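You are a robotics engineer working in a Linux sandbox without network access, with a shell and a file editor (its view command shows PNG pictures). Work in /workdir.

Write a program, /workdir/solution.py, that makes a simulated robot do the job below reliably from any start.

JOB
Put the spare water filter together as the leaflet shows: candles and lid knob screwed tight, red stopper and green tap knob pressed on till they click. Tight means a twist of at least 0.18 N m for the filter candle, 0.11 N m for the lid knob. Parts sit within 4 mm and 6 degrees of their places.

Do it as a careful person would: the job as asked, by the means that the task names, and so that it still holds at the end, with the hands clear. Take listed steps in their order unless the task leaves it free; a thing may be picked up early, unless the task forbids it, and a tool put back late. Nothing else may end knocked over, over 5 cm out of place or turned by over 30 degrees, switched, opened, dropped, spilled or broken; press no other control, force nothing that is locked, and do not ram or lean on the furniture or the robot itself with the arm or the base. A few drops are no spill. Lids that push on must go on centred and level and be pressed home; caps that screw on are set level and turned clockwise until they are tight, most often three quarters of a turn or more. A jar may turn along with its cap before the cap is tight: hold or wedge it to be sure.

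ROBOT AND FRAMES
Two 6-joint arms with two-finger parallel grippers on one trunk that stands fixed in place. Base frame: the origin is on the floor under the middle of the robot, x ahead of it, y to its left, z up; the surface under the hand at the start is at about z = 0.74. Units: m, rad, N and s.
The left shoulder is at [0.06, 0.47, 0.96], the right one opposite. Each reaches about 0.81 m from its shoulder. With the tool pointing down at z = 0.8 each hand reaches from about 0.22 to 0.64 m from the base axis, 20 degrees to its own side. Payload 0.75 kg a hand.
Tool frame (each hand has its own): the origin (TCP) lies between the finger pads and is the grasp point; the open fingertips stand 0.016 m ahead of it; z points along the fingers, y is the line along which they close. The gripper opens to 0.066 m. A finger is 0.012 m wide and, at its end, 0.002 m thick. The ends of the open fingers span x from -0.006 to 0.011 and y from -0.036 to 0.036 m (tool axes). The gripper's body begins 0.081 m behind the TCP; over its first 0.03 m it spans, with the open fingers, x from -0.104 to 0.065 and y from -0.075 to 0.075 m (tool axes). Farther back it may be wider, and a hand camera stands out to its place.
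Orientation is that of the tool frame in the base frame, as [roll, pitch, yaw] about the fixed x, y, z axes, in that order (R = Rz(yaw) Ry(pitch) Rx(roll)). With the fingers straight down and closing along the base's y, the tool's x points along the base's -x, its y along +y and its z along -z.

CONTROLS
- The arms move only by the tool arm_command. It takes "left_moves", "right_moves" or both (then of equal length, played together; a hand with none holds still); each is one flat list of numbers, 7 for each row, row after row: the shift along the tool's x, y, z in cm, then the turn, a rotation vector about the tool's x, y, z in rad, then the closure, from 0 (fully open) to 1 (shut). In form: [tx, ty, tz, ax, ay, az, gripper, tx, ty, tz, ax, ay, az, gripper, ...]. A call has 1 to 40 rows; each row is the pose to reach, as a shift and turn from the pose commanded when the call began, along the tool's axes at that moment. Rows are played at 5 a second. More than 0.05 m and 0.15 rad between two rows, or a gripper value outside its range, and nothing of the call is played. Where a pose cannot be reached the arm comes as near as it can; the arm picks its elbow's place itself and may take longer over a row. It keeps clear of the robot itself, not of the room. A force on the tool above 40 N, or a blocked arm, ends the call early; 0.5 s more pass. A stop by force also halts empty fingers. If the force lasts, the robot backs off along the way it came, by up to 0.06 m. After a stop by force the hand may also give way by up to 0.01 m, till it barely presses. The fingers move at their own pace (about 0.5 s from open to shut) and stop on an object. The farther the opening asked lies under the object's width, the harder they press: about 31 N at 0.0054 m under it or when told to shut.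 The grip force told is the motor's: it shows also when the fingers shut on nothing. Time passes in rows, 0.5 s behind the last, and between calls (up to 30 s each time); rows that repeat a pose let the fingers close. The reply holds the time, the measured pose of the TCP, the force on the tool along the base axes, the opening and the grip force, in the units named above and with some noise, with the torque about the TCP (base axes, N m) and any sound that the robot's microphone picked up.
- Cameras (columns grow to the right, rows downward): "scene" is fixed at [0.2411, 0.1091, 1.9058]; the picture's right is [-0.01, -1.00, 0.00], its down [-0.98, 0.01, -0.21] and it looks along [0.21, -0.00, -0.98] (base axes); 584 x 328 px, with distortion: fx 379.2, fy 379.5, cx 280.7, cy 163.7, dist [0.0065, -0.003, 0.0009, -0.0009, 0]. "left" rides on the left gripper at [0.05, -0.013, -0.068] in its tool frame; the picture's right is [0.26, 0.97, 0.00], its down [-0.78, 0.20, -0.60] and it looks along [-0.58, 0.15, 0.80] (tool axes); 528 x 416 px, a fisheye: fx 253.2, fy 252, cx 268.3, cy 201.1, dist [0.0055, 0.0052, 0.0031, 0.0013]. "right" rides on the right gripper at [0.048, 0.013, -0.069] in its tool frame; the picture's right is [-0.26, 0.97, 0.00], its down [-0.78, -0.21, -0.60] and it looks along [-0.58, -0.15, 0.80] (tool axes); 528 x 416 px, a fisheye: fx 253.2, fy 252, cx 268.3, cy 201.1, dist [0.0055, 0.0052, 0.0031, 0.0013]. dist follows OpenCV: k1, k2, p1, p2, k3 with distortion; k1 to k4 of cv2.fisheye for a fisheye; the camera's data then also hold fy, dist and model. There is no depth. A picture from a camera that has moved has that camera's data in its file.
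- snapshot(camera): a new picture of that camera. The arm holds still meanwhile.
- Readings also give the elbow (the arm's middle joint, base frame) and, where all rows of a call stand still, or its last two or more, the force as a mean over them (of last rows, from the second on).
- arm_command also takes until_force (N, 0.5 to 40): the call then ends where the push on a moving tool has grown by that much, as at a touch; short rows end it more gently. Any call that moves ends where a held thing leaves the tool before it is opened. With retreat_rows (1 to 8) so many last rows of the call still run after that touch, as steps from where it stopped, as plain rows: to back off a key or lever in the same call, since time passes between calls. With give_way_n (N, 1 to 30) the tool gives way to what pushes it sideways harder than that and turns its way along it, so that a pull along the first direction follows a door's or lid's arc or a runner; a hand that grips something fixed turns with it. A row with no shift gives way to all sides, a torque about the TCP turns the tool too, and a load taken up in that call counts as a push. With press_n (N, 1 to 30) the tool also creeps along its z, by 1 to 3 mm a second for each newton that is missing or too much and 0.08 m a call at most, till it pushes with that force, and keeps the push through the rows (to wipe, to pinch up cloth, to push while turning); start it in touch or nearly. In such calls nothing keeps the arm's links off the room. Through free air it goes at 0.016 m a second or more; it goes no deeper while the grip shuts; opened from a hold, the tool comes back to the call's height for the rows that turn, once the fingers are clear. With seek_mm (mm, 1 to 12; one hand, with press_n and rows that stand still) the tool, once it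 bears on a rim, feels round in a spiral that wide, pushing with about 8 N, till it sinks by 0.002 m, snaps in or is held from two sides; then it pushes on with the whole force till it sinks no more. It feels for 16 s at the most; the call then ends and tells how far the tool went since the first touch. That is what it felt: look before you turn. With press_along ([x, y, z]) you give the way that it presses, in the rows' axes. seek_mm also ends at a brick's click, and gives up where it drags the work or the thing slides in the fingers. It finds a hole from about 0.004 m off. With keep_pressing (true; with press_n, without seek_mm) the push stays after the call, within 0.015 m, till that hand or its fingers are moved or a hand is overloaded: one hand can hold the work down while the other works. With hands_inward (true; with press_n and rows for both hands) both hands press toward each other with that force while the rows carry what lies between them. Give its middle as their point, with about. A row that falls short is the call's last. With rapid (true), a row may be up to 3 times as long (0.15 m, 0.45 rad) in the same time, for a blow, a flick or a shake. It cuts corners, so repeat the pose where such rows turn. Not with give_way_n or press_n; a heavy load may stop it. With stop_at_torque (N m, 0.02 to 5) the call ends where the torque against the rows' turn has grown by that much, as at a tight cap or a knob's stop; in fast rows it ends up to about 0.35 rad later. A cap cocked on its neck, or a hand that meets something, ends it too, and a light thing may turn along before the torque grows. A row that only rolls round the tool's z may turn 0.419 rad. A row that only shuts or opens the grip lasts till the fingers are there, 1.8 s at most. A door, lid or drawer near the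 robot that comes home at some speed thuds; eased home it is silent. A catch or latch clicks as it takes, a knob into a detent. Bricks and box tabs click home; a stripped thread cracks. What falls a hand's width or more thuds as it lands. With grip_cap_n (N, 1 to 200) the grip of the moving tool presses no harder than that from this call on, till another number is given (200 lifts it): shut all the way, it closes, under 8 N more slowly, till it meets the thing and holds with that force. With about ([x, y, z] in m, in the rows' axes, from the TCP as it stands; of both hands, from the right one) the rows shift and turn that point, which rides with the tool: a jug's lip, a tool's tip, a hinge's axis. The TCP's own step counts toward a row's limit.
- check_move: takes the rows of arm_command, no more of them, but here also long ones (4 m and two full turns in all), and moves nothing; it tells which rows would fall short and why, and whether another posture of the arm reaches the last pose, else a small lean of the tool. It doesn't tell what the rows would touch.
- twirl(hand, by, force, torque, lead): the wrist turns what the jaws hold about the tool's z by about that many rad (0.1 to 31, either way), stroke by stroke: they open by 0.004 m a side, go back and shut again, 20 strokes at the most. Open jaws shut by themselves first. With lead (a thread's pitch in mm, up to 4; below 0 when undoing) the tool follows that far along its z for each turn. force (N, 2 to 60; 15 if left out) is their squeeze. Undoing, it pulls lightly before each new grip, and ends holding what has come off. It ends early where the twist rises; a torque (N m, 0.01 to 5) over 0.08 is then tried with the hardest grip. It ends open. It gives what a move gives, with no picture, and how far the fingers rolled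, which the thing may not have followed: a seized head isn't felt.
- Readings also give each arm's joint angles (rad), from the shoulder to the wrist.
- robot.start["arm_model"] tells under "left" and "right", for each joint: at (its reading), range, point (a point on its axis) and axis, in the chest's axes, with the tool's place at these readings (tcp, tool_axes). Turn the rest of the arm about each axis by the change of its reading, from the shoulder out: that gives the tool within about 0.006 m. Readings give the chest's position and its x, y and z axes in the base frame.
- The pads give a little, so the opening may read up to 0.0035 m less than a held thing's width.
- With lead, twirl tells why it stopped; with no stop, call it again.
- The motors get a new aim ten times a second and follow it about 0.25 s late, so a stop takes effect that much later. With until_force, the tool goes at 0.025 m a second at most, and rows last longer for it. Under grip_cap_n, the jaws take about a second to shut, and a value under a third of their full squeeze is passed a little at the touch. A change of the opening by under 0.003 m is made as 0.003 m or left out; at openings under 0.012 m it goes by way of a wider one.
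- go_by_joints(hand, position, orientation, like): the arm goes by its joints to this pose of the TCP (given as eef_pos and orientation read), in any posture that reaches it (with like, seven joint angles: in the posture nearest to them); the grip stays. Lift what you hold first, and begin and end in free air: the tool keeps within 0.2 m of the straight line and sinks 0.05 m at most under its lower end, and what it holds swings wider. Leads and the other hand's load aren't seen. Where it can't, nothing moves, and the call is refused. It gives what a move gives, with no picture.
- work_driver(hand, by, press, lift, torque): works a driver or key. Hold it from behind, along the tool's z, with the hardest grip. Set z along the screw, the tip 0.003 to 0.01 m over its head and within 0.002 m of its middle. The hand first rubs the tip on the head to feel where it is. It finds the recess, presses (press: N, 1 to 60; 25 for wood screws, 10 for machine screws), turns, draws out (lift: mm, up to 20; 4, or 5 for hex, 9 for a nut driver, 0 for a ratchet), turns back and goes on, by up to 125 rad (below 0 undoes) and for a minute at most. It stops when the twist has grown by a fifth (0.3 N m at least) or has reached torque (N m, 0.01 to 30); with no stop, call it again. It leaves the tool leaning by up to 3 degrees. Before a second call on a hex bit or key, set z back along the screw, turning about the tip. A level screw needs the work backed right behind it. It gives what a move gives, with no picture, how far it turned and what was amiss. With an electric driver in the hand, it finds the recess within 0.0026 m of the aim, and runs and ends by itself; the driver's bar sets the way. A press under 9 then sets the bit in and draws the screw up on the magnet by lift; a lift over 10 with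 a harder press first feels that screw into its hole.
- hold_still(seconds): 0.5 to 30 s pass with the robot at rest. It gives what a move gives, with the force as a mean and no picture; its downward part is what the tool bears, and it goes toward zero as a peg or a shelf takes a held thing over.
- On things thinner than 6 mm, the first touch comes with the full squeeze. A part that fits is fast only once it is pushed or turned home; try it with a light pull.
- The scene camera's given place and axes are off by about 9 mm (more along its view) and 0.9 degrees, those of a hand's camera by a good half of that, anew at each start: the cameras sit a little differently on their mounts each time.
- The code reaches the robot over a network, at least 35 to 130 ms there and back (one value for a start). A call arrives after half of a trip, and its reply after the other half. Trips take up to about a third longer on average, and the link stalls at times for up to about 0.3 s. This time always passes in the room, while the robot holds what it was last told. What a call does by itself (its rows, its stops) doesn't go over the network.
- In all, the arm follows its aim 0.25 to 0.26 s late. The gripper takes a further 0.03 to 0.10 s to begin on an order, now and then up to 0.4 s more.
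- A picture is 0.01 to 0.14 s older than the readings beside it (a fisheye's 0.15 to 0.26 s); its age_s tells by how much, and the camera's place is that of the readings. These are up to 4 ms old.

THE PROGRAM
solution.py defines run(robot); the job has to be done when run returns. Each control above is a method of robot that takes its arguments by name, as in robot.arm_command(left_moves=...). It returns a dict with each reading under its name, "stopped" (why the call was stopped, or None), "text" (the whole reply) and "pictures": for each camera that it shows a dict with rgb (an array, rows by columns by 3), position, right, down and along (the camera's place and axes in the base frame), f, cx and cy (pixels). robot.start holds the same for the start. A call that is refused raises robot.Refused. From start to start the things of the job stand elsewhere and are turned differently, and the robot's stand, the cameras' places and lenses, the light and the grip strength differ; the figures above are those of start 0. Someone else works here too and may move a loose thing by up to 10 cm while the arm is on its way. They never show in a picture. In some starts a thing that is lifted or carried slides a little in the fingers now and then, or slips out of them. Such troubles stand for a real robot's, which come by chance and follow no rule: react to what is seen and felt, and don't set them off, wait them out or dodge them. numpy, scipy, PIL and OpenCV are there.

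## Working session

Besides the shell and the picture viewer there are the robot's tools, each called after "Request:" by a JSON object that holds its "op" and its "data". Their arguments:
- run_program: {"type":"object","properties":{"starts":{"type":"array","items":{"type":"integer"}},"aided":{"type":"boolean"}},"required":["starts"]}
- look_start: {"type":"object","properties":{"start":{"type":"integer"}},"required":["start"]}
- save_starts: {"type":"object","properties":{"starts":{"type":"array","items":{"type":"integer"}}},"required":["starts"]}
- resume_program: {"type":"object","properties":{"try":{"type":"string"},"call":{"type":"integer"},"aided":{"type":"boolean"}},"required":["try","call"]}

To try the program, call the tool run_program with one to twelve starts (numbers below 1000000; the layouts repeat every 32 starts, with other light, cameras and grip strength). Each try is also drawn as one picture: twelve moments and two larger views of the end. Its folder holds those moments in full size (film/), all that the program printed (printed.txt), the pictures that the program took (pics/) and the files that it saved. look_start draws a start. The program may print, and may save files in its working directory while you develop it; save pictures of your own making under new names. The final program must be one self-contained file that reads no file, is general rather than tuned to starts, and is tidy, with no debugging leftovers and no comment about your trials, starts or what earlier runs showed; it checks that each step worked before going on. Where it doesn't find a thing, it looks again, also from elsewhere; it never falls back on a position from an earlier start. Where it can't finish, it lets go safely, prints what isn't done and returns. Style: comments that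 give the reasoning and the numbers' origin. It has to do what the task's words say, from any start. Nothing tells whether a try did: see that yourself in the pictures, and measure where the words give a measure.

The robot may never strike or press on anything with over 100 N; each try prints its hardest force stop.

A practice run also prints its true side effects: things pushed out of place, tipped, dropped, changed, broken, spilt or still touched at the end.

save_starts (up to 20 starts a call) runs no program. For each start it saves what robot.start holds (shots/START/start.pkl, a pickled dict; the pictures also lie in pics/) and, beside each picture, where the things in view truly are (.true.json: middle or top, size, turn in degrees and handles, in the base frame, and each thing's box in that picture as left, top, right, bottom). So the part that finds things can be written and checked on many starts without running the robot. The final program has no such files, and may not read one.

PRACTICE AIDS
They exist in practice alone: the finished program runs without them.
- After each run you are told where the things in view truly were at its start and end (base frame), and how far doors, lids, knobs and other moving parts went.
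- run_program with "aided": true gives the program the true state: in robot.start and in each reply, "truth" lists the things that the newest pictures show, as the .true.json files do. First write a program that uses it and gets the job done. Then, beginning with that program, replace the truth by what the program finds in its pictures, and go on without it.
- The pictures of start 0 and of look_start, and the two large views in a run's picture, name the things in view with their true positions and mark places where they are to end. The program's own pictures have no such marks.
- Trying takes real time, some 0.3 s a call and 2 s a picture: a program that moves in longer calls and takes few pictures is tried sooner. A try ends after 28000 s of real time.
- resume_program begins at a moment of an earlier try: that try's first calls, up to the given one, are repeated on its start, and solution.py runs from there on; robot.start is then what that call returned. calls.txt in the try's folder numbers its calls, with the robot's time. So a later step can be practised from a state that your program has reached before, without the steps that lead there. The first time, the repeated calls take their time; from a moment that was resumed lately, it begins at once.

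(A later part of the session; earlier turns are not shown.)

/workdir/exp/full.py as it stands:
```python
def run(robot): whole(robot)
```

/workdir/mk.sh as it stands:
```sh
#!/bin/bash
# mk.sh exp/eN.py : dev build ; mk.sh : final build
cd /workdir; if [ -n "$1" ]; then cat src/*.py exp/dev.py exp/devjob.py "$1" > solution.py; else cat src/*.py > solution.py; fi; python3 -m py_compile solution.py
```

```bash
cd /workdir && cat src/f_hands.py
```

```text
# ----------------------------------------------------------------------------
# Looking, taking and setting down
# ----------------------------------------------------------------------------

# Tool places (x, y, z), yaws and leans from which the right hand's camera sees its half of the table from all sides;
# the left hand takes the mirror image. They differ in every joint, which is what shows the joints' offsets.
SURVEY = [(0.24, -0.50, 0.99, -0.2, 0.0), (0.46, -0.56, 0.96, 1.5, 0.0), (0.50, -0.38, 0.98, -0.5, -0.1),
          (0.42, -0.30, 0.96, 0.9, 0.45), (0.30, -0.28, 1.08, 0.5, -0.25), (0.20, -0.22, 0.98, 0.0, 0.1),
          (0.27, -0.06, 0.98, 1.0, 0.0), (0.43, -0.10, 0.98, -1.2, -0.1), (0.44, -0.13, 0.97, 2.5, -0.2)]
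# Freedoms for adjust(): a thing that was seen before, one seen a moment ago, one that may sit askew on its seat, one
# that may have fallen against another, and one in the hand, which the pads centre and square up.
NEARBY = np.array([2 * MM, 2 * MM, 1.5 * MM, 0.01, 0.01, 0.05])
JUST_SEEN = np.array([0.7 * MM, 0.7 * MM, 0.7 * MM, 0.003, 0.003, 0.01])
ASKEW = np.array([3 * MM, 3 * MM, 3 * MM, 0.04, 0.04, 0.1])
LEANING = np.array([6 * MM, 6 * MM, 6 * MM, 0.15, 0.15, 0.15])
IN_HAND = np.array([1.5 * MM, 0.7 * MM, 1 * MM, 0.007, 0.01, 0.01])
# Where a hole is felt for, from where it is seen. The holes leave about 1 mm of play all round.
PECKS = np.vstack([np.zeros(3), 1.6 * MM * circle(6), 3 * MM * circle(10)])
# The push while screwing (N). With a friction of 0.35 at the chamber's radius it keeps the chamber or the lid from
# turning along up to 0.4 N m, twice the twist asked for.
PUSH = 16


def upright(T):
    return shift(*T[:3, 3]) @ spin("z", np.arctan2(T[1, 0], T[0, 0]))


def lost(thing, message):
    """A mishap that puts in doubt where a thing is."""
    thing.astray = True
    return Mishap(message)


class Hands(Planner):
    def __init__(self, robot):
        self.link = Link(robot)
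        super().__init__([Arm(self.link, side) for side in ("left", "right")])

    # Moving

    def travel(self, arm, T):
        """Take the tool to T, with the other arm out of the way."""
        for other in self.arms:
            if other is not arm:
                self.park(other)
        self.go(arm, T)
        arm.settle(T, 2 * MM)

    def park(self, arm):
        if abs(arm.q - PARK).max() > 0.1:
            self.go(arm, arm.fk(PARK))

    def go(self, arm, T):
        for line, speed in zip(self.route(arm, T), (0.025, 0.04, 0.02)):
            stopped = len(line) and arm.follow(arm.lead(line), speed)
            if stopped:
                raise Mishap(f"the {arm.side} arm was stopped: {stopped}")

    def lower(self, arm, T, near=5 * MM, force=6):
        """Go down to T, or till something bears with that force. Returns how far above T the tool stays.

        Friction sets the robot's own gentle stops off in free air, so from such a stop or from `near` on the arm goes
        in steps of 1.3 mm, each of which adds 8 N at most."""
        point = np.zeros(3) if arm.held is None else arm.held.T[:3, 3]
        goal = apply(T, point)

        def height():
            return apply(arm.tool, point)[2] - goal[2]

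        if height() > near + 2 * MM:
            arm.glide(shift(z=near) @ T, until_force=15)
        free = arm.load
        for _ in range(int(height() / MM) + 6):
            before = height()
            if before < 0.6 * MM or arm.sink(point, goal, min(before, 1.3 * MM)):
                break
            if arm.load - free > force and before - height() < 0.6 * MM:
                break
        return height()

    def above(self, arm, T, height):
        """T raised by that height, or by as much of it as the arm reaches."""
        raised = shift(z=np.linspace(height, 0, 6)) @ T
        return raised[np.argmax(np.isfinite(arm.strain(arm.ik(raised))))]

    # Looking

    def look(self, arm):
        arm.play(arm.aim[None])  # the picture is older than the readings, so the arm has to be at rest before it
        return View(arm, self.link.call("snapshot", camera=arm.side)["pictures"][arm.side])

    def views_of(self, place, count, distance=0.13, arms=None):
        """Up to so many views of a place. A big thing in the hand would fill the picture, so its arm takes none."""
        arms, views = [arm for arm in arms or self.arms if not (arm.held and arm.held.kind.big)], []
        for _ in range(count):
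            arm, T = self.viewpoint(place, distance, arms, views)
            if arm:
                self.travel(arm, T)
                if not arm.held:
                    arm.grip(FULL_OPENING)
                views.append(self.look(arm))
        return views

    def look_round(self):
        places = [np.array([x, y, TABLE + 0.03]) for y in (0.45, 0.25, 0.08, -0.08, -0.25, -0.45) for x in (0.32, 0.56)]
        return [view for place in places for view in self.views_of(place, 1, 0.18)]

    def survey(self):
        views = []
        for arm in self.arms:
            arm.follow([PARK])
        for arm in self.arms:
            for x, y, z, yaw, lean in SURVEY:
                arm.follow([arm.ik(shift(x, y * arm.sign, z) @ spin("z", yaw * arm.sign) @ spin("y", np.pi - lean))])
                views.append(self.look(arm))
            arm.follow([arm.ik(shift(0.35, -0.3 * arm.sign, 1.05) @ spin("y", np.pi)), PARK])
        self.world, missing, self.table = first_sight(views, self.arms)
        if missing:
            missing = share_out(self.look_round(), missing, self.world, self.table > 5 * MM)
        for kind in missing:
            if kind is not LEAFLET:
                raise Trouble(f"the {kind.name} is not to be found")

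    def sighted(self, thing, views, freedom=NEARBY, span=10 * MM, least=SEEN):
        """Refit a thing near where it is believed to be; a lying candle or stopper is tried end for end too. If it does
        not show there, the belief is left as it was."""
        before, best = thing.T, (-1, thing.T)
        starts = [(before, 0)] + [(before, span)] * (span > 0)
        if thing.arm is None and thing.lies and thing.kind.stud:
            starts.append((shift(*thing.middle) @ spin("z", np.pi) @ shift(*-thing.middle) @ before, span))
        for thing.T, reach in starts:
            match(views, thing, self.world, reach, span / 4 + MM)
            adjust(views, {thing: freedom}, self.world, (16, 10, 5, 3, 2)[thing.arm is None:])
            score = evidence(views, thing, self.world)
            if score > best[0] + 0.1:
                best = (score, thing.T)
        score, T = best
        thing.T = T if score > least else before
        return score > least

    def refit(self, thing, views, freedom):
        """Let a thing's pose change by a wide freedom. Then shade can lead the fit astray, so the new pose is kept only
        if its outline lies clearly better on edges."""
        before, least = thing.T, support(views, thing, self.world) + 0.15
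        self.sighted(thing, views, freedom, span=0, least=0.05)
        if support(views, thing, self.world) < max(least, 0.55):
            thing.T = before

    def confirm(self, thing, views, freedom=NEARBY, span=10 * MM):
        if not self.sighted(thing, views, freedom, span):
            raise lost(thing, f"the {thing.name} is not where it was")

    def orient(self, thing):
        """See how the crock or the chamber is turned; the chamber's sockets show from well above it only."""
        height, distance = (0.12, 0.13) if thing.kind is CROCK else (0.01, 0.2)
        views = self.views_of(apply(thing.T, height * UP), 2, distance)
        self.confirm(thing, views, ON_TABLE, 0.03)
        find_turn(views, thing, self.world)

    def find_again(self, thing):
        """Look for a thing that is astray: with the things that it is stacked with, then on its own near its last
        place, and unless it is plain to see there, all over the table."""
        views = self.views_of(thing.middle + thing.kind.height / 2 * UP, 3, 0.17)
        if not self.find_stack(thing, views):
            score, found, views = self.find_alone(thing, views, norm((CELLS - thing.middle)[..., :2]) < 0.2)
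            if score < 0.4:
                score, found, views = max((score, found, views), self.find_alone(thing, self.look_round(), True),
                                          key=lambda result: result[0])
            if score < SEEN:
                raise Trouble(f"the {thing.name} is not to be found")
            thing.put(found.T)
            thing.marks, thing.fitted = thing.kind.marks, False
            self.refit(thing, views, LEANING)
            if thing.kind.keys and not thing.lies:
                self.orient(thing)
        thing.astray = False

    def find_stack(self, thing, views):
        """Things that sit on each other are moved together, so the stack is tried at all places within 11 cm, by a part
        that is sure to be in it. Returns whether the thing is still on it."""
        root, before = thing.root, thing.root.T
        part = thing.carrier if thing.carrier and not thing.fitted else thing
        apart = [other for other in self.world if other.root is not root]
        if len(apart) == len(self.world) - 1:
            return False
        if not self.sighted(part, views, least=0.4):
            twin = Thing(part.kind, part.T)
            match(views, twin, apart, 0.11, 5 * MM)
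            root.T = twin.T @ inv(part.T) @ before
            if not self.sighted(part, views):
                root.T = before
                return False
        return part is thing or self.sighted(thing, views, ASKEW, thing.kind.radius / 3, least=0.3)

    def find_alone(self, thing, views, allowed):
        """The best sign of a thing on the allowed cells, checked from close by: its score, a twin there, the views."""
        others = [other for other in self.world if other is not thing]

        def best(cells):
            found = search(views, thing.kind, others, cells & (self.table > 5 * MM), fallen=True)
            return next((pair for pair in found if not any(overlap(pair[1], other) for other in others)), (0, None))

        score, twin = best(allowed)
        if score > SEEN:
            views = self.views_of(twin.middle + thing.kind.height / 2 * UP, 3, 0.15) or views
            score, twin = best(norm((CELLS - twin.middle)[..., :2]) < 0.06)
        return score, twin, views

    def take_stock(self):
        """Find all small loose things anew, in case one was taken for another or has been moved unseen."""
        loose = [thing for thing in self.standing() if not thing.kind.big and thing.carrier is None]
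        world = [thing for thing in self.world if thing not in loose]
        if not share_out(self.look_round(), [thing.kind for thing in loose], world, self.table > 5 * MM):
            self.world = world

    # Taking and setting down

    def grasp(self, move):
        """Close the fingers on a thing, after a look at it from 5 cm over the grasp."""
        arm, thing, hold = move.arm, move.thing, move.hold
        arm.grip(min(hold.opening, FULL_OPENING * (1 - arm.closure)))
        self.travel(arm, self.above(arm, move.tool, 0.05))
        arm.grip(hold.opening)
        expected, view = move.tool, self.look(arm)
        self.confirm(thing, [view])
        if thing.kind.bore and not thing.lies and on_its_head(view, thing):
            thing.T = thing.T @ shift(z=thing.kind.height) @ spin("x", np.pi)
            raise Mishap(f"the {thing.name} stands on its head")
        if norm(untwist(inv(expected) @ move.tool)[3:]) > 30 * DEG:
            raise Mishap(f"the {thing.name} lies the other way round")
        # The joints stick and slip, now and then by 5 mm at the tool; then the way down is made anew.
        for tolerance in (2.5 * MM, 3.5 * MM, np.inf):
            arm.settle(self.above(arm, move.tool, 0.02))
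            if self.lower(arm, move.tool) > 3 * MM:
                raise lost(thing, f"the hand met something on its way to the {thing.name}")
            arm.relax()
            if norm((arm.tool - move.tool)[:3, 3] * [0.7, 0.7, 1]) < tolerance:
                break
        self.close_on(arm, thing, hold)

    def grasp_in_place(self, thing):
        """Grasp a thing that is not to be lifted, with the better arm. Returns the move."""
        hold = HOLDS[thing.kind]
        costs = {arm: self.costs_at(arm, thing, hold, thing.T, hold.opening)[hold.seating] for arm in self.arms}
        move = cheapest(Move(thing, arm, hold, costs[arm], None, hold.grasps[hold.seating]) for arm in self.arms)
        if move is None:
            raise Trouble(f"no hand can get at the {thing.name}")
        self.grasp(move)
        return move

    def haul(self, move, thing, motions):
        """Slide a thing that is grasped by these motions, each counted from where it stood, and let go of it. A drag of
        10 N makes the waist trail by 3 cm, so each stage is aimed ahead by what the last one trailed."""
        arm, before = move.arm, thing.T
        start = move.thing.T @ inv(move.pinched)
        for stage, motion in enumerate(list(motions) + [motions[-1]] * 5):
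            miss = untwist(inv(motion @ start) @ arm.tool)
            arrived = stage >= len(motions) and norm(miss[:2]) < 0.8 * MM and abs(miss[5]) < DEG
            if arrived or arm.follow([arm.ik(motion @ start) + arm.aim - arm.q], 0.01, free=False):
                break
        arm.relax()
        after = arm.tool @ inv(start) @ before
        thing.T = upright(shift(z=before[2, 3] - after[2, 3]) @ after)
        self.back_off(arm)

    def close_on(self, arm, thing, hold):
        arm.grip(hold.squeeze)
        if not -6 * MM < arm.width - hold.width < 4 * MM:
            arm.grip(hold.opening)
            raise lost(thing, f"the fingers did not close on the {thing.name}")
        arm.grip_width = arm.width

    def take(self, move):
        """Grasp a thing, lift it and see how it lies in the hand."""
        arm, thing = move.arm, move.thing
        self.grasp(move)
        # What hangs to one side of the pads may pivot between them; what hangs straight below them keeps its tilt.
        thing.pivots = thing.lies or thing.kind.big
        thing.put(move.pinched, arm=arm)
        arm.held, thing.hold, thing.bound_for = thing, move.hold, move.target
        arm.glide(self.above(arm, arm.tool, 0.03), 0.01)
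        view = self.look(arm)
        self.check_hold(arm)
        self.sighted(thing, [view], IN_HAND * ([1, 1, 1, 3, 5, 3] if thing.pivots else 1), span=0, least=0.05)

    def check_hold(self, arm):
        if arm.emptied:
            raise Mishap(f"the {arm.held.name} slipped out of the fingers")

    def look_for_slide(self, arm):
        """See whether the held thing has slid down between the pads, or pivoted."""
        thing, view = arm.held, self.look(arm)
        self.check_hold(arm)
        downward = 0.7 * MM + 3.5 * MM * abs(arm.tool[2, :3])
        self.refit(thing, [view], np.r_[downward, 0.01, 0.15 if thing.pivots else 0.015, 0.02])
        return view

    def let_go(self, arm, seat):
        thing = arm.held
        arm.relax()
        thing.put(arm.tool @ thing.T)
        arm.held = None
        self.back_off(arm)
        # A seat centres the thing; on the table it stays where the hand left it.
        astray = np.zeros(2) if seat.carrier else (thing.middle - apply(seat.T, thing.kind.middle))[:2]
        thing.put(shift(*astray) @ seat.T, seat.carrier)

    def back_off(self, arm):
        """Open the fingers as far as leaves them the most room, and rise off what they held."""
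        way = self.column(arm, arm.tool)[:2]
        openings = np.minimum(arm.width + np.arange(8, 25, 2) * MM, FULL_OPENING)
        room = [gaps(apply(arm.fk(way), finger_points(opening)), self.standing()).min() for opening in openings]
        arm.grip(openings[np.argmax(room)])
        arm.glide(arm.fk(way[-1]), 0.008)

    def hover(self, arm, seat, depth):
        """Carry the held thing to a place over a seat that takes it `depth` deep, and look at both from clear above the
        carrier. Returns the seat as turned to suit the hand."""
        thing, carrier = arm.held, seat.carrier
        turned = self.seating_turn(arm, seat)
        if turned is None:
            raise Mishap(f"the {thing.name} lies awkwardly in the hand")
        height = max(depth, carrier.kind.height - seat.offset[2, 3] if carrier else 0) + 0.015
        self.travel(arm, self.above(arm, turned.T @ inv(thing.T), height))
        view = self.look_for_slide(arm)
        if carrier and not self.sighted(carrier, [view], JUST_SEEN, span=0, least=0.12) and carrier.in_sight > 50:
            raise lost(carrier, f"the {carrier.name} is not where it was")
        return turned

    def land(self, arm, T, depth):
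        """Lower the held thing to the pose T from clear above a rim `depth` high. Returns how far it stays above T."""
        thing = arm.held
        tool = T @ inv(thing.T)
        arm.settle(shift(z=depth + 4 * MM) @ tool)
        arm.trim(thing.T[:3, 3], T[:3, 3])
        height = self.lower(arm, shift(z=-5 * MM) @ tool, depth + 9 * MM) - 5 * MM
        self.check_hold(arm)
        if height < -4.3 * MM:
            raise Mishap(f"nothing is under the {thing.name}")
        if height > depth + 7 * MM:
            raise Mishap(f"something is under the {thing.name}")
        return height

    def feel_in(self, arm, seat, depth):
        """Lower the held thing into a seat whose rim would keep it `depth` too high. Where it lands on the rim, it is
        lifted and tried a little to the side; dragging it over the rim would turn it in the fingers.

        The camera tells the thing's height to about 2 mm. So a shallow drop may show only against a try that stayed
        higher, and then the lowest try is made again."""
        pecks, tries = list(PECKS), []
        while pecks and len(tries) < 20:
            offset = pecks.pop(0)
            height = self.land(arm, shift(*offset) @ seat.T, depth)
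            tries.append((height, offset))
            lowest, best = min(tries, key=lambda pair: pair[0])
            inside = np.clip(max(pair[0] for pair in tries) - 2.2 * MM, depth - 3 * MM, depth - MM)
            if height < inside:
                return
            if lowest < inside and len(tries) % 2 == 0:
                pecks.insert(0, best)
            arm.relax()
            arm.glide(shift(z=6 * MM) @ arm.tool)
        raise Mishap(f"the {arm.held.name} does not go in")

    def set_down(self, arm, place):
        thing = arm.held
        thing.rested.append(apply(place.T, thing.kind.middle))
        depth = thing.kind.stud if place.carrier else 0
        place = self.hover(arm, place, depth)
        if place.carrier:
            self.feel_in(arm, place, depth)
        elif self.lower(arm, shift(z=-3 * MM) @ place.T @ inv(thing.T), 8 * MM, 4) > 9 * MM:
            raise Mishap(f"something is under the {thing.name}")
        self.let_go(arm, place)

    def free_hands(self):
        """After a mishap: lift the hands off the work, look for what is astray, and put down what they still hold."""
        for arm in self.arms:
            if arm.held:
                arm.relax()
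                arm.glide(self.above(arm, arm.tool, 0.025), 0.008)
                if arm.emptied:
                    self.write_off(arm)
            elif abs(arm.q - PARK).max() > 0.1:
                arm.relax()
                self.back_off(arm)
        for thing in self.standing():
            if thing.astray:
                self.find_again(thing)
        for arm in self.arms:
            if arm.held:
                self.look_for_slide(arm)
                self.set_down(arm, self.place_aside(arm))

    def write_off(self, arm):
        """The held thing has slipped out. It is likeliest to be straight below: in its seat, if that is there."""
        thing, seat = arm.held, arm.held.bound_for
        last = arm.tool @ thing.T
        if seat and seat.carrier and norm((last - seat.T)[:2, 3]) < 0.02:
            thing.put(seat.T, seat.carrier)
        else:
            thing.put(shift(*floors(self.standing())[cell_of(last[:3, 3])]) @ thing.kind.rests[0])
        arm.held, thing.astray = None, True

    # Fastening

    def press(self, arm, most):
        """Press the held thing straight down, 2 N harder each time, till it snaps in."""
        start, lead, heard = arm.tool, arm.aim - arm.q, len(self.link.sounds)
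        for force in np.arange(2, 1.5 * most, 2):
            sunk = start[2, 3] - arm.tool[2, 3]
            if "snap" in self.link.sounds[heard:] or arm.load > most or sunk > 6 * MM:
                break
            arm.nudge(arm.ik(shift(z=-sunk) @ start) + lead + arm.spring(force))
        if "snap" not in self.link.sounds[heard:]:
            arm.held.T = inv(arm.tool) @ start @ arm.held.T  # it has not given way, so the pads have slid along it
            raise Mishap(f"the {arm.held.name} did not click")

    def turning(self, arm, centre, angles, push=PUSH):
        """Aims that push the held part down and turn it on by these angles, clockwise about centre."""
        part = arm.tool @ arm.held.T
        lag = arm.sign * (arm.aim - arm.q)[5]
        parts = shift(*(centre - part[:3, 3])[:2]) @ upright(part) @ spin("z", -lag - np.asarray(angles))
        return arm.ik(parts @ inv(arm.held.T)) + arm.spring(push)

    def regrip(self, arm, centre, roll):
        """Wind the wrist to that roll. The fingers open by 3 mm a side only, since the chamber's rim is near."""
        thing = arm.held
        arm.relax()
        part = shift(*centre[:2], (arm.tool @ thing.T)[2, 3])
        arm.grip(thing.hold.width + 6 * MM)
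        arm.follow([np.r_[arm.aim[:5], roll * arm.sign]])
        # The hand tends to rise as it lets go, which would add up from stroke to stroke.
        goal = (part @ thing.hold.grasps[0, 0])[:3, 3]
        for _ in range(3):
            if arm.tool[2, 3] > goal[2] + MM:
                arm.sink(np.zeros(3), goal, 1.3 * MM)
        arm.trim(np.zeros(3), goal)
        self.close_on(arm, thing, thing.hold)
        thing.T = inv(arm.tool) @ part

    def tighten(self, arm, centre, tight, most):
        """Go on turning in steps, by `most` rad or till the twist, read at rest, passes `tight`. At the thread's end it
        rises by 1.2 N m a rad, so the steps shrink as it grows."""
        twist = 0
        while arm.sign * arm.q[5] < 2.85 and (most > 0 or twist > 0.1):
            step = np.clip((tight - twist) / 2, 0.03, 0.12)
            arm.nudge(self.turning(arm, centre, step), 5)
            twist, most = arm.twist, most - step
            if twist > tight:
                return True
        return False

    def screw(self, arm, turns, tight):
        """Turn the held part down its thread of so many turns till it takes the twist `tight`. Returns whether it does.

        The last of the way is made in steps. The robot's own stop on torque is only a guard: it tells no peak, and
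        springs back so that the carrier turns."""
        thing, centre = arm.held, (arm.tool @ arm.held.T)[:3, 3]
        end = 2 * np.pi * turns
        while True:
            arm.nudge(self.turning(arm, centre, 0))
            places = [centre]
            while arm.sign * arm.q[5] < 2.3:
                roll = arm.sign * arm.q[5]
                # Well past the expected end, the thread has caught late or not at all, and steps would take too long.
                run = min(1.55, 2.55 - roll, end - 0.5 - thing.turned if thing.turned < end + 1.5 else 1)
                stopped = run < 0.22 or arm.play(self.turning(arm, centre, np.arange(0.11, run, 0.11)), free=False,
                                                 stop_at_torque=0.16)
                done = (stopped or arm.twist > 0.12) and self.tighten(arm, centre, tight, 0.6)
                self.check_hold(arm)
                thing.turned += max(arm.sign * arm.q[5] - roll, 0.1)
                if done or thing.turned > end + 4 * np.pi:
                    return done
                places.append((arm.tool @ thing.T)[:3, 3])
            # The thread leads the hand round its true axis, so the part seems to circle about that.
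            centre = np.mean(places[:4], 0)
            self.regrip(arm, centre, -2.6)

    def unscrew(self, arm, turns):
        """Turn the held part back till it is sure to be off its thread."""
        thing, centre = arm.held, (arm.tool @ arm.held.T)[:3, 3]
        for _ in range(int(min(thing.turned, 2 * np.pi * turns) + 2)):
            if arm.sign * arm.q[5] < -1.7:
                self.regrip(arm, centre, 2.6)
            arm.play(self.turning(arm, centre, np.linspace(-0.1, -1, 10), 4), free=False)
        thing.turned = 0.0
```

```bash
cd /workdir && cp -r src src_v8 && ./mk.sh exp/full.py
```

```text
(no output)
```

Request:
{"op": "run_program", "data": {"starts": [140,141,142,143,144,145,146,147,148,149,150,151], "aided": true}}

```text
start 140: the program ran to its end; ended at 2125 s after 1453 calls; force stops 0; side effects: none; picture: runs/033_start140/film.png
truly, at the start (base frame, m): filter crock middle [0.501, -0.043, 0.8], turned 0.0 degrees; mineral cartridge middle [0.461, 0.376, 0.778], turned 59.0 degrees; filter collar middle [0.507, 0.182, 0.75], turned -75.0 degrees; upper chamber middle [0.487, -0.244, 0.787], turned -85.0 degrees; filter lid middle [0.289, 0.158, 0.762], turned -94.0 degrees; candle seal middle [0.407, -0.381, 0.745], turned 106.0 degrees; candle seal middle [0.558, -0.387, 0.745], turned -22.0 degrees; tap knob middle [0.287, 0.006, 0.75], turned 135.0 degrees; blanking stopper middle [0.567, -0.455, 0.749], turned -42.0 degrees; lid knob middle [0.345, 0.323, 0.751], turned 132.0 degrees; filter candle middle [0.427, -0.512, 0.757], turned -43.0 degrees; filter candle middle [0.34, -0.114, 0.757], turned 5.0 degrees; candle holder middle [0.32, -0.385, 0.748], turned -90.0 degrees
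truly, at the end (base frame, m): filter crock middle [0.295, -0.088, 0.8], turned 1.0 degrees; filter collar middle [0.293, -0.062, 0.862], turned -120.0 degrees; upper chamber middle [0.292, -0.061, 0.909], turned 1.0 degrees; filter lid middle [0.291, -0.061, 0.972], turned 16.0 degrees; tap knob middle [0.297, -0.182, 0.806], turned -34.0 degrees; lid knob middle [0.291, -0.061, 0.994], turned -18.0 degrees; candle holder middle [0.313, -0.385, 0.748], turned -94.0 degrees

start 141: the program ran to its end; ended at 2082 s after 1514 calls; force stops 0; side effects: none; picture: runs/033_start141/film.png
truly, at the start (base frame, m): filter crock middle [0.518, -0.043, 0.8], turned -96.0 degrees; mineral cartridge middle [0.471, 0.314, 0.778], turned -141.0 degrees; filter collar middle [0.544, 0.17, 0.75], turned 85.0 degrees; upper chamber middle [0.629, -0.271, 0.787], turned 6.0 degrees; filter lid middle [0.347, 0.154, 0.762], turned -88.0 degrees; candle seal middle [0.536, -0.402, 0.745], turned 77.0 degrees; candle seal middle [0.76, -0.344, 0.745], turned -103.0 degrees; tap knob middle [0.298, -0.533, 0.75], turned -171.0 degrees; blanking stopper middle [0.472, -0.304, 0.749], turned -146.0 degrees; lid knob middle [0.542, 0.387, 0.751], turned -19.0 degrees; filter candle middle [0.437, -0.186, 0.757], turned 93.0 degrees; filter candle middle [0.452, -0.366, 0.757], turned 106.0 degrees; candle holder middle [0.37, -0.385, 0.748], turned -90.0 degrees
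truly, at the end (base frame, m): filter crock middle [0.324, -0.082, 0.8], turned -94.0 degrees; filter collar middle [0.349, -0.084, 0.862], turned 107.0 degrees; upper chamber middle [0.348, -0.084, 0.909], turned -93.0 degrees; filter lid middle [0.349, -0.084, 0.972], turned 128.0 degrees; tap knob middle [0.23, -0.075, 0.806], turned -157.0 degrees; lid knob middle [0.349, -0.084, 0.994], turned -177.0 degrees; candle holder middle [0.36, -0.386, 0.748], turned -88.0 degrees

start 142: the program ran to its end; ended at 1969 s after 1377 calls; force stops 0; side effects: none; picture: runs/033_start142/film.png
truly, at the start (base frame, m): filter crock middle [0.435, -0.056, 0.8], turned -77.0 degrees; mineral cartridge middle [0.438, 0.302, 0.778], turned 16.0 degrees; filter collar middle [0.541, 0.178, 0.75], turned -89.0 degrees; upper chamber middle [0.7, -0.227, 0.787], turned -160.0 degrees; filter lid middle [0.334, 0.163, 0.762], turned -90.0 degrees; candle seal middle [0.499, -0.227, 0.745], turned 41.0 degrees; candle seal middle [0.555, -0.437, 0.745], turned -138.0 degrees; tap knob middle [0.277, -0.234, 0.75], turned 121.0 degrees; blanking stopper middle [0.337, -0.27, 0.749], turned -143.0 degrees; lid knob middle [0.424, 0.388, 0.751], turned -21.0 degrees; filter candle middle [0.421, -0.503, 0.757], turned 166.0 degrees; filter candle middle [0.536, -0.341, 0.757], turned -11.0 degrees; candle holder middle [0.37, -0.385, 0.748], turned -90.0 degrees
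truly, at the end (base frame, m): filter crock middle [0.318, -0.095, 0.8], turned -81.0 degrees; mineral cartridge middle [0.343, -0.091, 0.8], turned 100.0 degrees; filter collar middle [0.344, -0.092, 0.862], turned -70.0 degrees; upper chamber middle [0.306, -0.145, 0.919], turned 85.0 degrees; filter lid middle [0.334, 0.163, 0.762], turned -90.0 degrees; tap knob middle [0.225, -0.11, 0.806], turned 179.0 degrees; blanking stopper middle [0.27, -0.142, 0.896], turned 28.0 degrees; lid knob middle [0.299, 0.042, 0.751], turned -10.0 degrees; filter candle middle [0.316, -0.176, 0.917], turned -163.0 degrees; filter candle middle [0.32, -0.116, 0.917], turned -174.0 degrees; candle holder middle [0.361, -0.386, 0.748], turned -89.0 degrees

start 143: the program ran to its end; ended at 2358 s after 1688 calls; force stops 0; side effects: none; picture: runs/033_start143/film.png
truly, at the start (base frame, m): filter crock middle [0.484, 0.05, 0.8], turned -90.0 degrees; mineral cartridge middle [0.628, 0.424, 0.778], turned -73.0 degrees; filter collar middle [0.541, 0.292, 0.75], turned -91.0 degrees; upper chamber middle [0.597, -0.195, 0.787], turned -139.0 degrees; filter lid middle [0.358, 0.265, 0.762], turned -91.0 degrees; candle seal middle [0.498, -0.474, 0.745], turned 17.0 degrees; candle seal middle [0.575, -0.389, 0.745], turned -40.0 degrees; tap knob middle [0.619, -0.042, 0.75], turned -159.0 degrees; blanking stopper middle [0.298, -0.387, 0.749], turned 138.0 degrees; lid knob middle [0.419, 0.442, 0.751], turned 178.0 degrees; filter candle middle [0.32, -0.094, 0.757], turned -44.0 degrees; filter candle middle [0.326, 0.119, 0.757], turned -100.0 degrees; candle holder middle [0.37, -0.285, 0.748], turned -90.0 degrees
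truly, at the end (base frame, m): filter crock middle [0.331, -0.084, 0.8], turned -90.0 degrees; filter collar middle [0.356, -0.084, 0.862], turned 134.0 degrees; upper chamber middle [0.356, -0.085, 0.909], turned -92.0 degrees; filter lid middle [0.356, -0.085, 0.972], turned -77.0 degrees; tap knob middle [0.237, -0.084, 0.806], turned 69.0 degrees; lid knob middle [0.356, -0.085, 0.994], turned 4.0 degrees; candle holder middle [0.363, -0.289, 0.748], turned -94.0 degrees

start 144: the program ran to its end; ended at 1932 s after 1376 calls; force stops 0; side effects: none; picture: runs/033_start144/film.png
truly, at the start (base frame, m): filter crock middle [0.413, -0.026, 0.8], turned -88.0 degrees; mineral cartridge middle [0.298, 0.354, 0.778], turned 117.0 degrees; filter collar middle [0.531, 0.282, 0.75], turned -3.0 degrees; upper chamber middle [0.548, -0.211, 0.787], turned -83.0 degrees; filter lid middle [0.326, 0.198, 0.762], turned -4.0 degrees; candle seal middle [0.261, -0.181, 0.745], turned -83.0 degrees; candle seal middle [0.398, -0.313, 0.745], turned 172.0 degrees; tap knob middle [0.337, -0.188, 0.75], turned 100.0 degrees; blanking stopper middle [0.428, -0.304, 0.749], turned 14.0 degrees; lid knob middle [0.369, 0.365, 0.751], turned 53.0 degrees; filter candle middle [0.665, -0.373, 0.757], turned 40.0 degrees; filter candle middle [0.474, -0.4, 0.757], turned 9.0 degrees; candle holder middle [0.32, -0.335, 0.748], turned -90.0 degrees
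truly, at the end (base frame, m): filter crock middle [0.331, -0.095, 0.8], turned -91.0 degrees; filter collar middle [0.356, -0.097, 0.862], turned -174.0 degrees; upper chamber middle [0.356, -0.098, 0.909], turned -91.0 degrees; filter lid middle [0.356, -0.098, 0.972], turned -152.0 degrees; tap knob middle [0.236, -0.093, 0.806], turned 104.0 degrees; lid knob middle [0.356, -0.098, 0.994], turned -120.0 degrees; candle holder middle [0.315, -0.338, 0.748], turned -90.0 degrees

start 145: the program ran to its end; ended at 2280 s after 1564 calls; force stops 0; side effects: none; picture: runs/033_start145/film.png
truly, at the start (base frame, m): filter crock middle [0.554, 0.052, 0.8], turned -70.0 degrees; mineral cartridge middle [0.282, 0.377, 0.778], turned -5.0 degrees; filter collar middle [0.563, 0.272, 0.75], turned -102.0 degrees; upper chamber middle [0.521, -0.161, 0.787], turned -4.0 degrees; filter lid middle [0.362, 0.255, 0.762], turned -90.0 degrees; candle seal middle [0.715, -0.219, 0.745], turned -83.0 degrees; candle seal middle [0.453, -0.427, 0.745], turned -112.0 degrees; tap knob middle [0.698, -0.126, 0.75], turned -55.0 degrees; blanking stopper middle [0.498, -0.432, 0.749], turned -14.0 degrees; lid knob middle [0.525, 0.506, 0.751], turned 112.0 degrees; filter candle middle [0.44, -0.365, 0.757], turned -160.0 degrees; filter candle middle [0.537, -0.364, 0.757], turned -35.0 degrees; candle holder middle [0.37, -0.285, 0.748], turned -90.0 degrees
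truly, at the end (base frame, m): filter crock middle [0.321, -0.067, 0.8], turned -73.0 degrees; filter collar middle [0.344, -0.059, 0.862], turned -102.0 degrees; upper chamber middle [0.344, -0.059, 0.909], turned -72.0 degrees; filter lid middle [0.345, -0.06, 0.972], turned -168.0 degrees; tap knob middle [0.23, -0.094, 0.806], turned 14.0 degrees; lid knob middle [0.345, -0.06, 0.994], turned -62.0 degrees; candle holder middle [0.367, -0.289, 0.748], turned -92.0 degrees

start 146: the program ran to its end; ended at 2008 s after 1446 calls; force stops 0; side effects: none; picture: runs/033_start146/film.png
truly, at the start (base frame, m): filter crock middle [0.504, 0.036, 0.8], turned -90.0 degrees; mineral cartridge middle [0.307, 0.409, 0.778], turned -40.0 degrees; filter collar middle [0.596, 0.244, 0.75], turned 174.0 degrees; upper chamber middle [0.496, -0.194, 0.787], turned -92.0 degrees; filter lid middle [0.376, 0.24, 0.762], turned -88.0 degrees; candle seal middle [0.684, -0.308, 0.745], turned 152.0 degrees; candle seal middle [0.644, -0.37, 0.745], turned -100.0 degrees; tap knob middle [0.338, 0.126, 0.75], turned -94.0 degrees; blanking stopper middle [0.649, -0.226, 0.749], turned 80.0 degrees; lid knob middle [0.533, 0.37, 0.751], turned -159.0 degrees; filter candle middle [0.315, -0.009, 0.757], turned -13.0 degrees; filter candle middle [0.687, -0.083, 0.757], turned 64.0 degrees; candle holder middle [0.37, -0.285, 0.748], turned -90.0 degrees
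truly, at the end (base frame, m): filter crock middle [0.326, -0.076, 0.8], turned -88.0 degrees; filter collar middle [0.352, -0.076, 0.862], turned 159.0 degrees; upper chamber middle [0.352, -0.077, 0.909], turned -87.0 degrees; filter lid middle [0.351, -0.078, 0.972], turned -85.0 degrees; tap knob middle [0.232, -0.08, 0.806], turned 67.0 degrees; lid knob middle [0.351, -0.078, 0.994], turned 61.0 degrees; candle holder middle [0.366, -0.289, 0.748], turned -91.0 degrees

start 147: the program ran to its end; ended at 2281 s after 1532 calls; force stops 0; side effects: none; picture: runs/033_start147/film.png
truly, at the start (base frame, m): filter crock middle [0.457, 0.05, 0.8], turned 104.0 degrees; mineral cartridge middle [0.444, 0.382, 0.778], turned 27.0 degrees; filter collar middle [0.515, 0.253, 0.75], turned -90.0 degrees; upper chamber middle [0.519, -0.153, 0.787], turned -95.0 degrees; filter lid middle [0.3, 0.257, 0.762], turned -96.0 degrees; candle seal middle [0.392, -0.165, 0.745], turned -31.0 degrees; candle seal middle [0.406, -0.468, 0.745], turned -13.0 degrees; tap knob middle [0.274, -0.009, 0.75], turned -159.0 degrees; blanking stopper middle [0.479, -0.309, 0.749], turned -150.0 degrees; lid knob middle [0.301, 0.425, 0.751], turned -90.0 degrees; filter candle middle [0.394, -0.316, 0.757], turned -156.0 degrees; filter candle middle [0.304, -0.453, 0.757], turned 170.0 degrees; candle holder middle [0.32, -0.285, 0.748], turned -90.0 degrees
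truly, at the end (base frame, m): filter crock middle [0.317, -0.065, 0.8], turned 104.0 degrees; filter collar middle [0.291, -0.073, 0.862], turned 177.0 degrees; upper chamber middle [0.29, -0.073, 0.909], turned 103.0 degrees; filter lid middle [0.291, -0.073, 0.972], turned 67.0 degrees; tap knob middle [0.408, -0.042, 0.806], turned -9.0 degrees; lid knob middle [0.291, -0.073, 0.994], turned -160.0 degrees; candle holder middle [0.313, -0.285, 0.748], turned -93.0 degrees

start 148: the program ran to its end; ended at 2074 s after 1471 calls; force stops 0; side effects: none; picture: runs/033_start148/film.png
truly, at the start (base frame, m): filter crock middle [0.55, 0.045, 0.8], turned -60.0 degrees; mineral cartridge middle [0.341, 0.225, 0.778], turned -159.0 degrees; filter collar middle [0.576, 0.299, 0.75], turned 69.0 degrees; upper chamber middle [0.499, -0.201, 0.787], turned -177.0 degrees; filter lid middle [0.37, 0.433, 0.762], turned 91.0 degrees; candle seal middle [0.325, -0.512, 0.745], turned 34.0 degrees; candle seal middle [0.69, -0.308, 0.745], turned -168.0 degrees; tap knob middle [0.289, 0.012, 0.75], turned 134.0 degrees; blanking stopper middle [0.584, -0.367, 0.749], turned -2.0 degrees; lid knob middle [0.485, 0.447, 0.751], turned -93.0 degrees; filter candle middle [0.72, -0.179, 0.757], turned -81.0 degrees; filter candle middle [0.312, -0.167, 0.757], turned 87.0 degrees; candle holder middle [0.37, -0.335, 0.748], turned -90.0 degrees
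truly, at the end (base frame, m): filter crock middle [0.317, -0.096, 0.8], turned -61.0 degrees; filter collar middle [0.339, -0.085, 0.862], turned 86.0 degrees; upper chamber middle [0.338, -0.086, 0.909], turned -59.0 degrees; filter lid middle [0.338, -0.086, 0.972], turned -64.0 degrees; tap knob middle [0.234, -0.141, 0.806], turned -59.0 degrees; lid knob middle [0.338, -0.086, 0.994], turned 58.0 degrees; candle holder middle [0.366, -0.339, 0.748], turned -90.0 degrees

start 149: the program ran to its end; ended at 1086 s after 825 calls; force stops 0; side effects: none; picture: runs/033_start149/film.png
truly, at the start (base frame, m): filter crock middle [0.501, 0.008, 0.8], turned -96.0 degrees; mineral cartridge middle [0.562, 0.391, 0.778], turned 27.0 degrees; filter collar middle [0.517, 0.215, 0.75], turned -86.0 degrees; upper chamber middle [0.564, -0.181, 0.787], turned 6.0 degrees; filter lid middle [0.308, 0.21, 0.762], turned -108.0 degrees; candle seal middle [0.588, -0.396, 0.745], turned -58.0 degrees; candle seal middle [0.415, -0.381, 0.745], turned 167.0 degrees; tap knob middle [0.601, -0.321, 0.75], turned -76.0 degrees; blanking stopper middle [0.536, -0.406, 0.749], turned -150.0 degrees; lid knob middle [0.426, 0.356, 0.751], turned -77.0 degrees; filter candle middle [0.414, -0.211, 0.757], turned -111.0 degrees; filter candle middle [0.31, -0.082, 0.757], turned -93.0 degrees; candle holder middle [0.32, -0.335, 0.748], turned -90.0 degrees
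truly, at the end (base frame, m): filter crock middle [0.325, -0.091, 0.8], turned -94.0 degrees; filter collar middle [0.352, -0.095, 0.862], turned 122.0 degrees; upper chamber middle [0.353, -0.096, 0.909], turned -93.0 degrees; filter lid middle [0.308, 0.21, 0.762], turned -108.0 degrees; candle seal middle [0.348, -0.123, 0.874], turned -22.0 degrees; candle seal middle [0.342, -0.066, 0.87], turned 34.0 degrees; tap knob middle [0.232, -0.084, 0.806], turned 16.0 degrees; blanking stopper middle [0.389, -0.097, 0.886], turned -59.0 degrees; lid knob middle [0.324, 0.035, 0.751], turned -62.0 degrees; filter candle middle [0.414, -0.211, 0.757], turned -111.0 degrees; filter candle middle [0.421, -0.484, 0.757], turned -127.0 degrees; candle holder middle [0.32, -0.336, 0.748], turned -90.0 degrees

start 150: the program ran to its end; ended at 2240 s after 1624 calls; force stops 0; side effects: none; picture: runs/033_start150/film.png
truly, at the start (base frame, m): filter crock middle [0.525, 0.044, 0.8], turned -107.0 degrees; mineral cartridge middle [0.511, 0.518, 0.778], turned -25.0 degrees; filter collar middle [0.595, 0.331, 0.75], turned 89.0 degrees; upper chamber middle [0.704, -0.18, 0.787], turned 60.0 degrees; filter lid middle [0.379, 0.33, 0.762], turned 100.0 degrees; candle seal middle [0.487, -0.154, 0.745], turned -99.0 degrees; candle seal middle [0.475, -0.371, 0.745], turned -135.0 degrees; tap knob middle [0.316, -0.155, 0.75], turned -86.0 degrees; blanking stopper middle [0.342, -0.398, 0.749], turned -155.0 degrees; lid knob middle [0.64, 0.492, 0.751], turned 38.0 degrees; filter candle middle [0.298, -0.3, 0.757], turned 0.0 degrees; filter candle middle [0.526, -0.269, 0.757], turned -49.0 degrees; candle holder middle [0.37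, -0.285, 0.748], turned -90.0 degrees
truly, at the end (base frame, m): filter crock middle [0.316, -0.074, 0.8], turned -106.0 degrees; filter collar middle [0.34, -0.08, 0.862], turned 83.0 degrees; upper chamber middle [0.339, -0.081, 0.909], turned -104.0 degrees; filter lid middle [0.339, -0.083, 0.972], turned -52.0 degrees; tap knob middle [0.225, -0.049, 0.806], turned -84.0 degrees; lid knob middle [0.339, -0.083, 0.994], turned -50.0 degrees; candle holder middle [0.368, -0.283, 0.748], turned -92.0 degrees

start 151: the program ran to its end; ended at 1976 s after 1421 calls; force stops 0; side effects: none; picture: runs/033_start151/film.png
truly, at the start (base frame, m): filter crock middle [0.538, -0.047, 0.8], turned -92.0 degrees; mineral cartridge middle [0.553, 0.317, 0.778], turned 150.0 degrees; filter collar middle [0.554, 0.133, 0.75], turned -92.0 degrees; upper chamber middle [0.548, -0.235, 0.787], turned -85.0 degrees; filter lid middle [0.37, 0.184, 0.762], turned -89.0 degrees; candle seal middle [0.496, -0.497, 0.745], turned 25.0 degrees; candle seal middle [0.573, -0.433, 0.745], turned -74.0 degrees; tap knob middle [0.436, -0.507, 0.75], turned -85.0 degrees; blanking stopper middle [0.299, -0.372, 0.749], turned -158.0 degrees; lid knob middle [0.423, 0.347, 0.751], turned -44.0 degrees; filter candle middle [0.568, -0.362, 0.757], turned 155.0 degrees; filter candle middle [0.635, -0.503, 0.757], turned 95.0 degrees; candle holder middle [0.334, -0.264, 0.748], turned -76.0 degrees
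truly, at the end (base frame, m): filter crock middle [0.325, -0.066, 0.8], turned -93.0 degrees; filter collar middle [0.349, -0.068, 0.862], turned -97.0 degrees; upper chamber middle [0.349, -0.068, 0.909], turned -92.0 degrees; filter lid middle [0.349, -0.068, 0.972], turned 150.0 degrees; tap knob middle [0.23, -0.061, 0.806], turned -66.0 degrees; lid knob middle [0.349, -0.068, 0.994], turned 153.0 degrees; candle holder middle [0.327, -0.27, 0.748], turned -81.0 degrees
```

```bash
cd /workdir; for s in $(seq 140 151); do echo "== $s"; grep -E "MISHAP|FAILED|MOVED|DONE|GAVE UP|GIVE UP|find_again| screw " runs/033_start$s/log.txt | cut -c1-200; done
```

```text
== 140
[849] STEP screw the first candle in
[1009]  screw True turned 19.1 twist 0.309
[1012] STEP screw the second candle in
[1207]  screw True turned 19.1 twist 0.306
[1314] STEP screw the lid knob on
[1428]  screw True turned 25.1 twist 0.222
[1453] DONE
== 141
[861] STEP screw the first candle in
[1058]  screw True turned 19.1 twist 0.300
[1061] STEP screw the second candle in
[1214]  screw True turned 19.1 twist 0.325
[1307] STEP screw the lid knob on
[1438]  screw True turned 25.0 twist 0.234
[1514] DONE
== 142
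[107] MISHAP the crock is not where it was; trying again
[153]  find_again crock -0.3 0.7 -0.4 yaw -0.5
[786] STEP screw the first candle in
[947]  screw True turned 19.0 twist 0.320
[950] STEP screw the second candle in
[1110] MISHAP the fingers did not close on the candle; trying again
[1125]  find_again candle 1.0 0.8 -7.8
[1161]  screw True turned 18.5 twist 0.349
[1182] MISHAP the upper chamber is not where it was; trying again
[1199]  find_again upper chamber 1.1 2.0 -2.7 yaw -163.0
[1211] MISHAP the crock is not where it was; trying again
[1292] FAILED Traceback (most recent call last):
    self.find_again(thing)
  File "solution.py", line 1813, in find_again
[1377] GAVE UP
== 143
[878]    MOVED candle seal [ 0.575 -0.389  0.745] [ 0.683 -0.297  0.745] hands [0.97 0.29]
[878] MISHAP the right arm was stopped: stopped in row 8 (right hand): the held thing left the tool; the commanded pose is now the measured one; trying again
[904]  find_again seal -2.0 -2.2 0.0
[1081] STEP screw the first candle in
[1233]  screw True turned 19.1 twist 0.341
[1236] STEP screw the second candle in
[1398]  screw True turned 19.1 twist 0.348
[1500] STEP screw the lid knob on
[1661]  screw True turned 25.2 twist 0.281
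[1688] DONE
== 144
[745] STEP screw the first candle in
[906]  screw True turned 19.0 twist 0.341
[909] STEP screw the second candle in
[1071]  screw True turned 19.0 twist 0.320
[1175] STEP screw the lid knob on
[1347]  screw True turned 25.2 twist 0.222
[1376] DONE
== 145
[106] MISHAP the lid knob is not where it was; trying again
[130]  find_again lid knob 1.3 1.4 -0.4
[933] STEP screw the first candle in
[1093]  screw True turned 19.0 twist 0.309
[1096] STEP screw the second candle in
[1288]  screw True turned 19.0 twist 0.303
[1419] STEP screw the lid knob on
[1531]  screw True turned 25.2 twist 0.337
[1564] DONE
== 146
[775] STEP screw the first candle in
[933]  screw True turned 19.1 twist 0.319
[936] STEP screw the second candle in
[1151]  screw True turned 19.0 twist 0.329
[1238] STEP screw the lid knob on
[1413]  screw True turned 25.1 twist 0.220
[1446] DONE
== 147
[119]    MOVED lid knob [0.297 0.425 0.777] [0.323 0.439 0.751] hands [0.14 1.  ]
[119] MISHAP the left arm was stopped: stopped in row 7 (left hand): the held thing left the tool; the commanded pose is now the measured one; trying again
[148]  find_again lid knob -4.7 0.3 -0.1 tilt 0/180
[788] STEP screw the first candle in
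[933]  screw True turned 19.1 twist 0.337
[936] STEP screw the second candle in
[1097]  screw True turned 19.1 twist 0.310
[1235] STEP screw the lid knob on
[1283]    MOVED lid knob [ 0.293 -0.073  1.005] [ 0.324 -0.176  0.899] hands [0.7  0.16]
[1284]    MOVED lid knob [ 0.324 -0.176  0.899] [ 0.455 -0.167  0.751] hands [0.78 0.33]
[1296] MISHAP the fingers did not close on the lid knob; trying again
[1328]  find_again lid knob 0.2 -0.0 -0.4
[1465]  screw True turned 30.1 twist 0.342
[1532] DONE
== 148
[802] STEP screw the first candle in
[964]  screw True turned 19.1 twist 0.336
[967] STEP screw the second candle in
[1195]  screw True turned 19.0 twist 0.379
[1279] STEP screw the lid knob on
[1404]  screw True turned 25.9 twist 0.221
[1471] DONE
== 149
[104] MISHAP the lid knob is not where it was; trying again
[128]  find_again lid knob -6.0 1.2 -0.4
[681]    MOVED candle seal [ 0.344 -0.062  0.87 ] [ 0.443 -0.126  0.745] hands [0.74 0.28]
[681] MISHAP the right arm was stopped: stopped in row 10 (right hand): the held thing left the tool; the commanded pose is now the measured one; trying again
[709]  find_again seal -1.6 -0.2 0.1 tilt 0/180
[797] MISHAP the seal slipped out of the fingers; trying again
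[812] FAILED Traceback (most recent call last):
    self.find_again(thing)
  File "solution.py", line 1807, in find_again
[825] GIVE UP FAILED Traceback (most recent call last):
    self.find_again(thing)
  File "solution.py", line 1807, in find_again
    try: job.give_up(); log('GAVE UP')
    self.find_again(thing)
  File "solution.py", line 1807, in find_again
== 150
[610] MISHAP the hand met something on its way to the stopper; trying again
[636]  find_again stopper 2.3 -3.4 0.6 tilt 97/97
[914] STEP screw the first candle in
[1123]  screw True turned 19.1 twist 0.325
[1126] STEP screw the second candle in
[1330]  screw True turned 19.0 twist 0.350
[1454] STEP screw the lid knob on
[1573] MISHAP the lid knob slipped out of the fingers; trying again
[1597]  screw True turned 24.9 twist 0.245
[1624] DONE
== 151
[737] STEP screw the first candle in
[891]  screw True turned 19.1 twist 0.341
[894] STEP screw the second candle in
[1092]  screw True turned 19.0 twist 0.320
[1224] STEP screw the lid knob on
[1353]  screw True turned 25.1 twist 0.240
[1421] DONE
```

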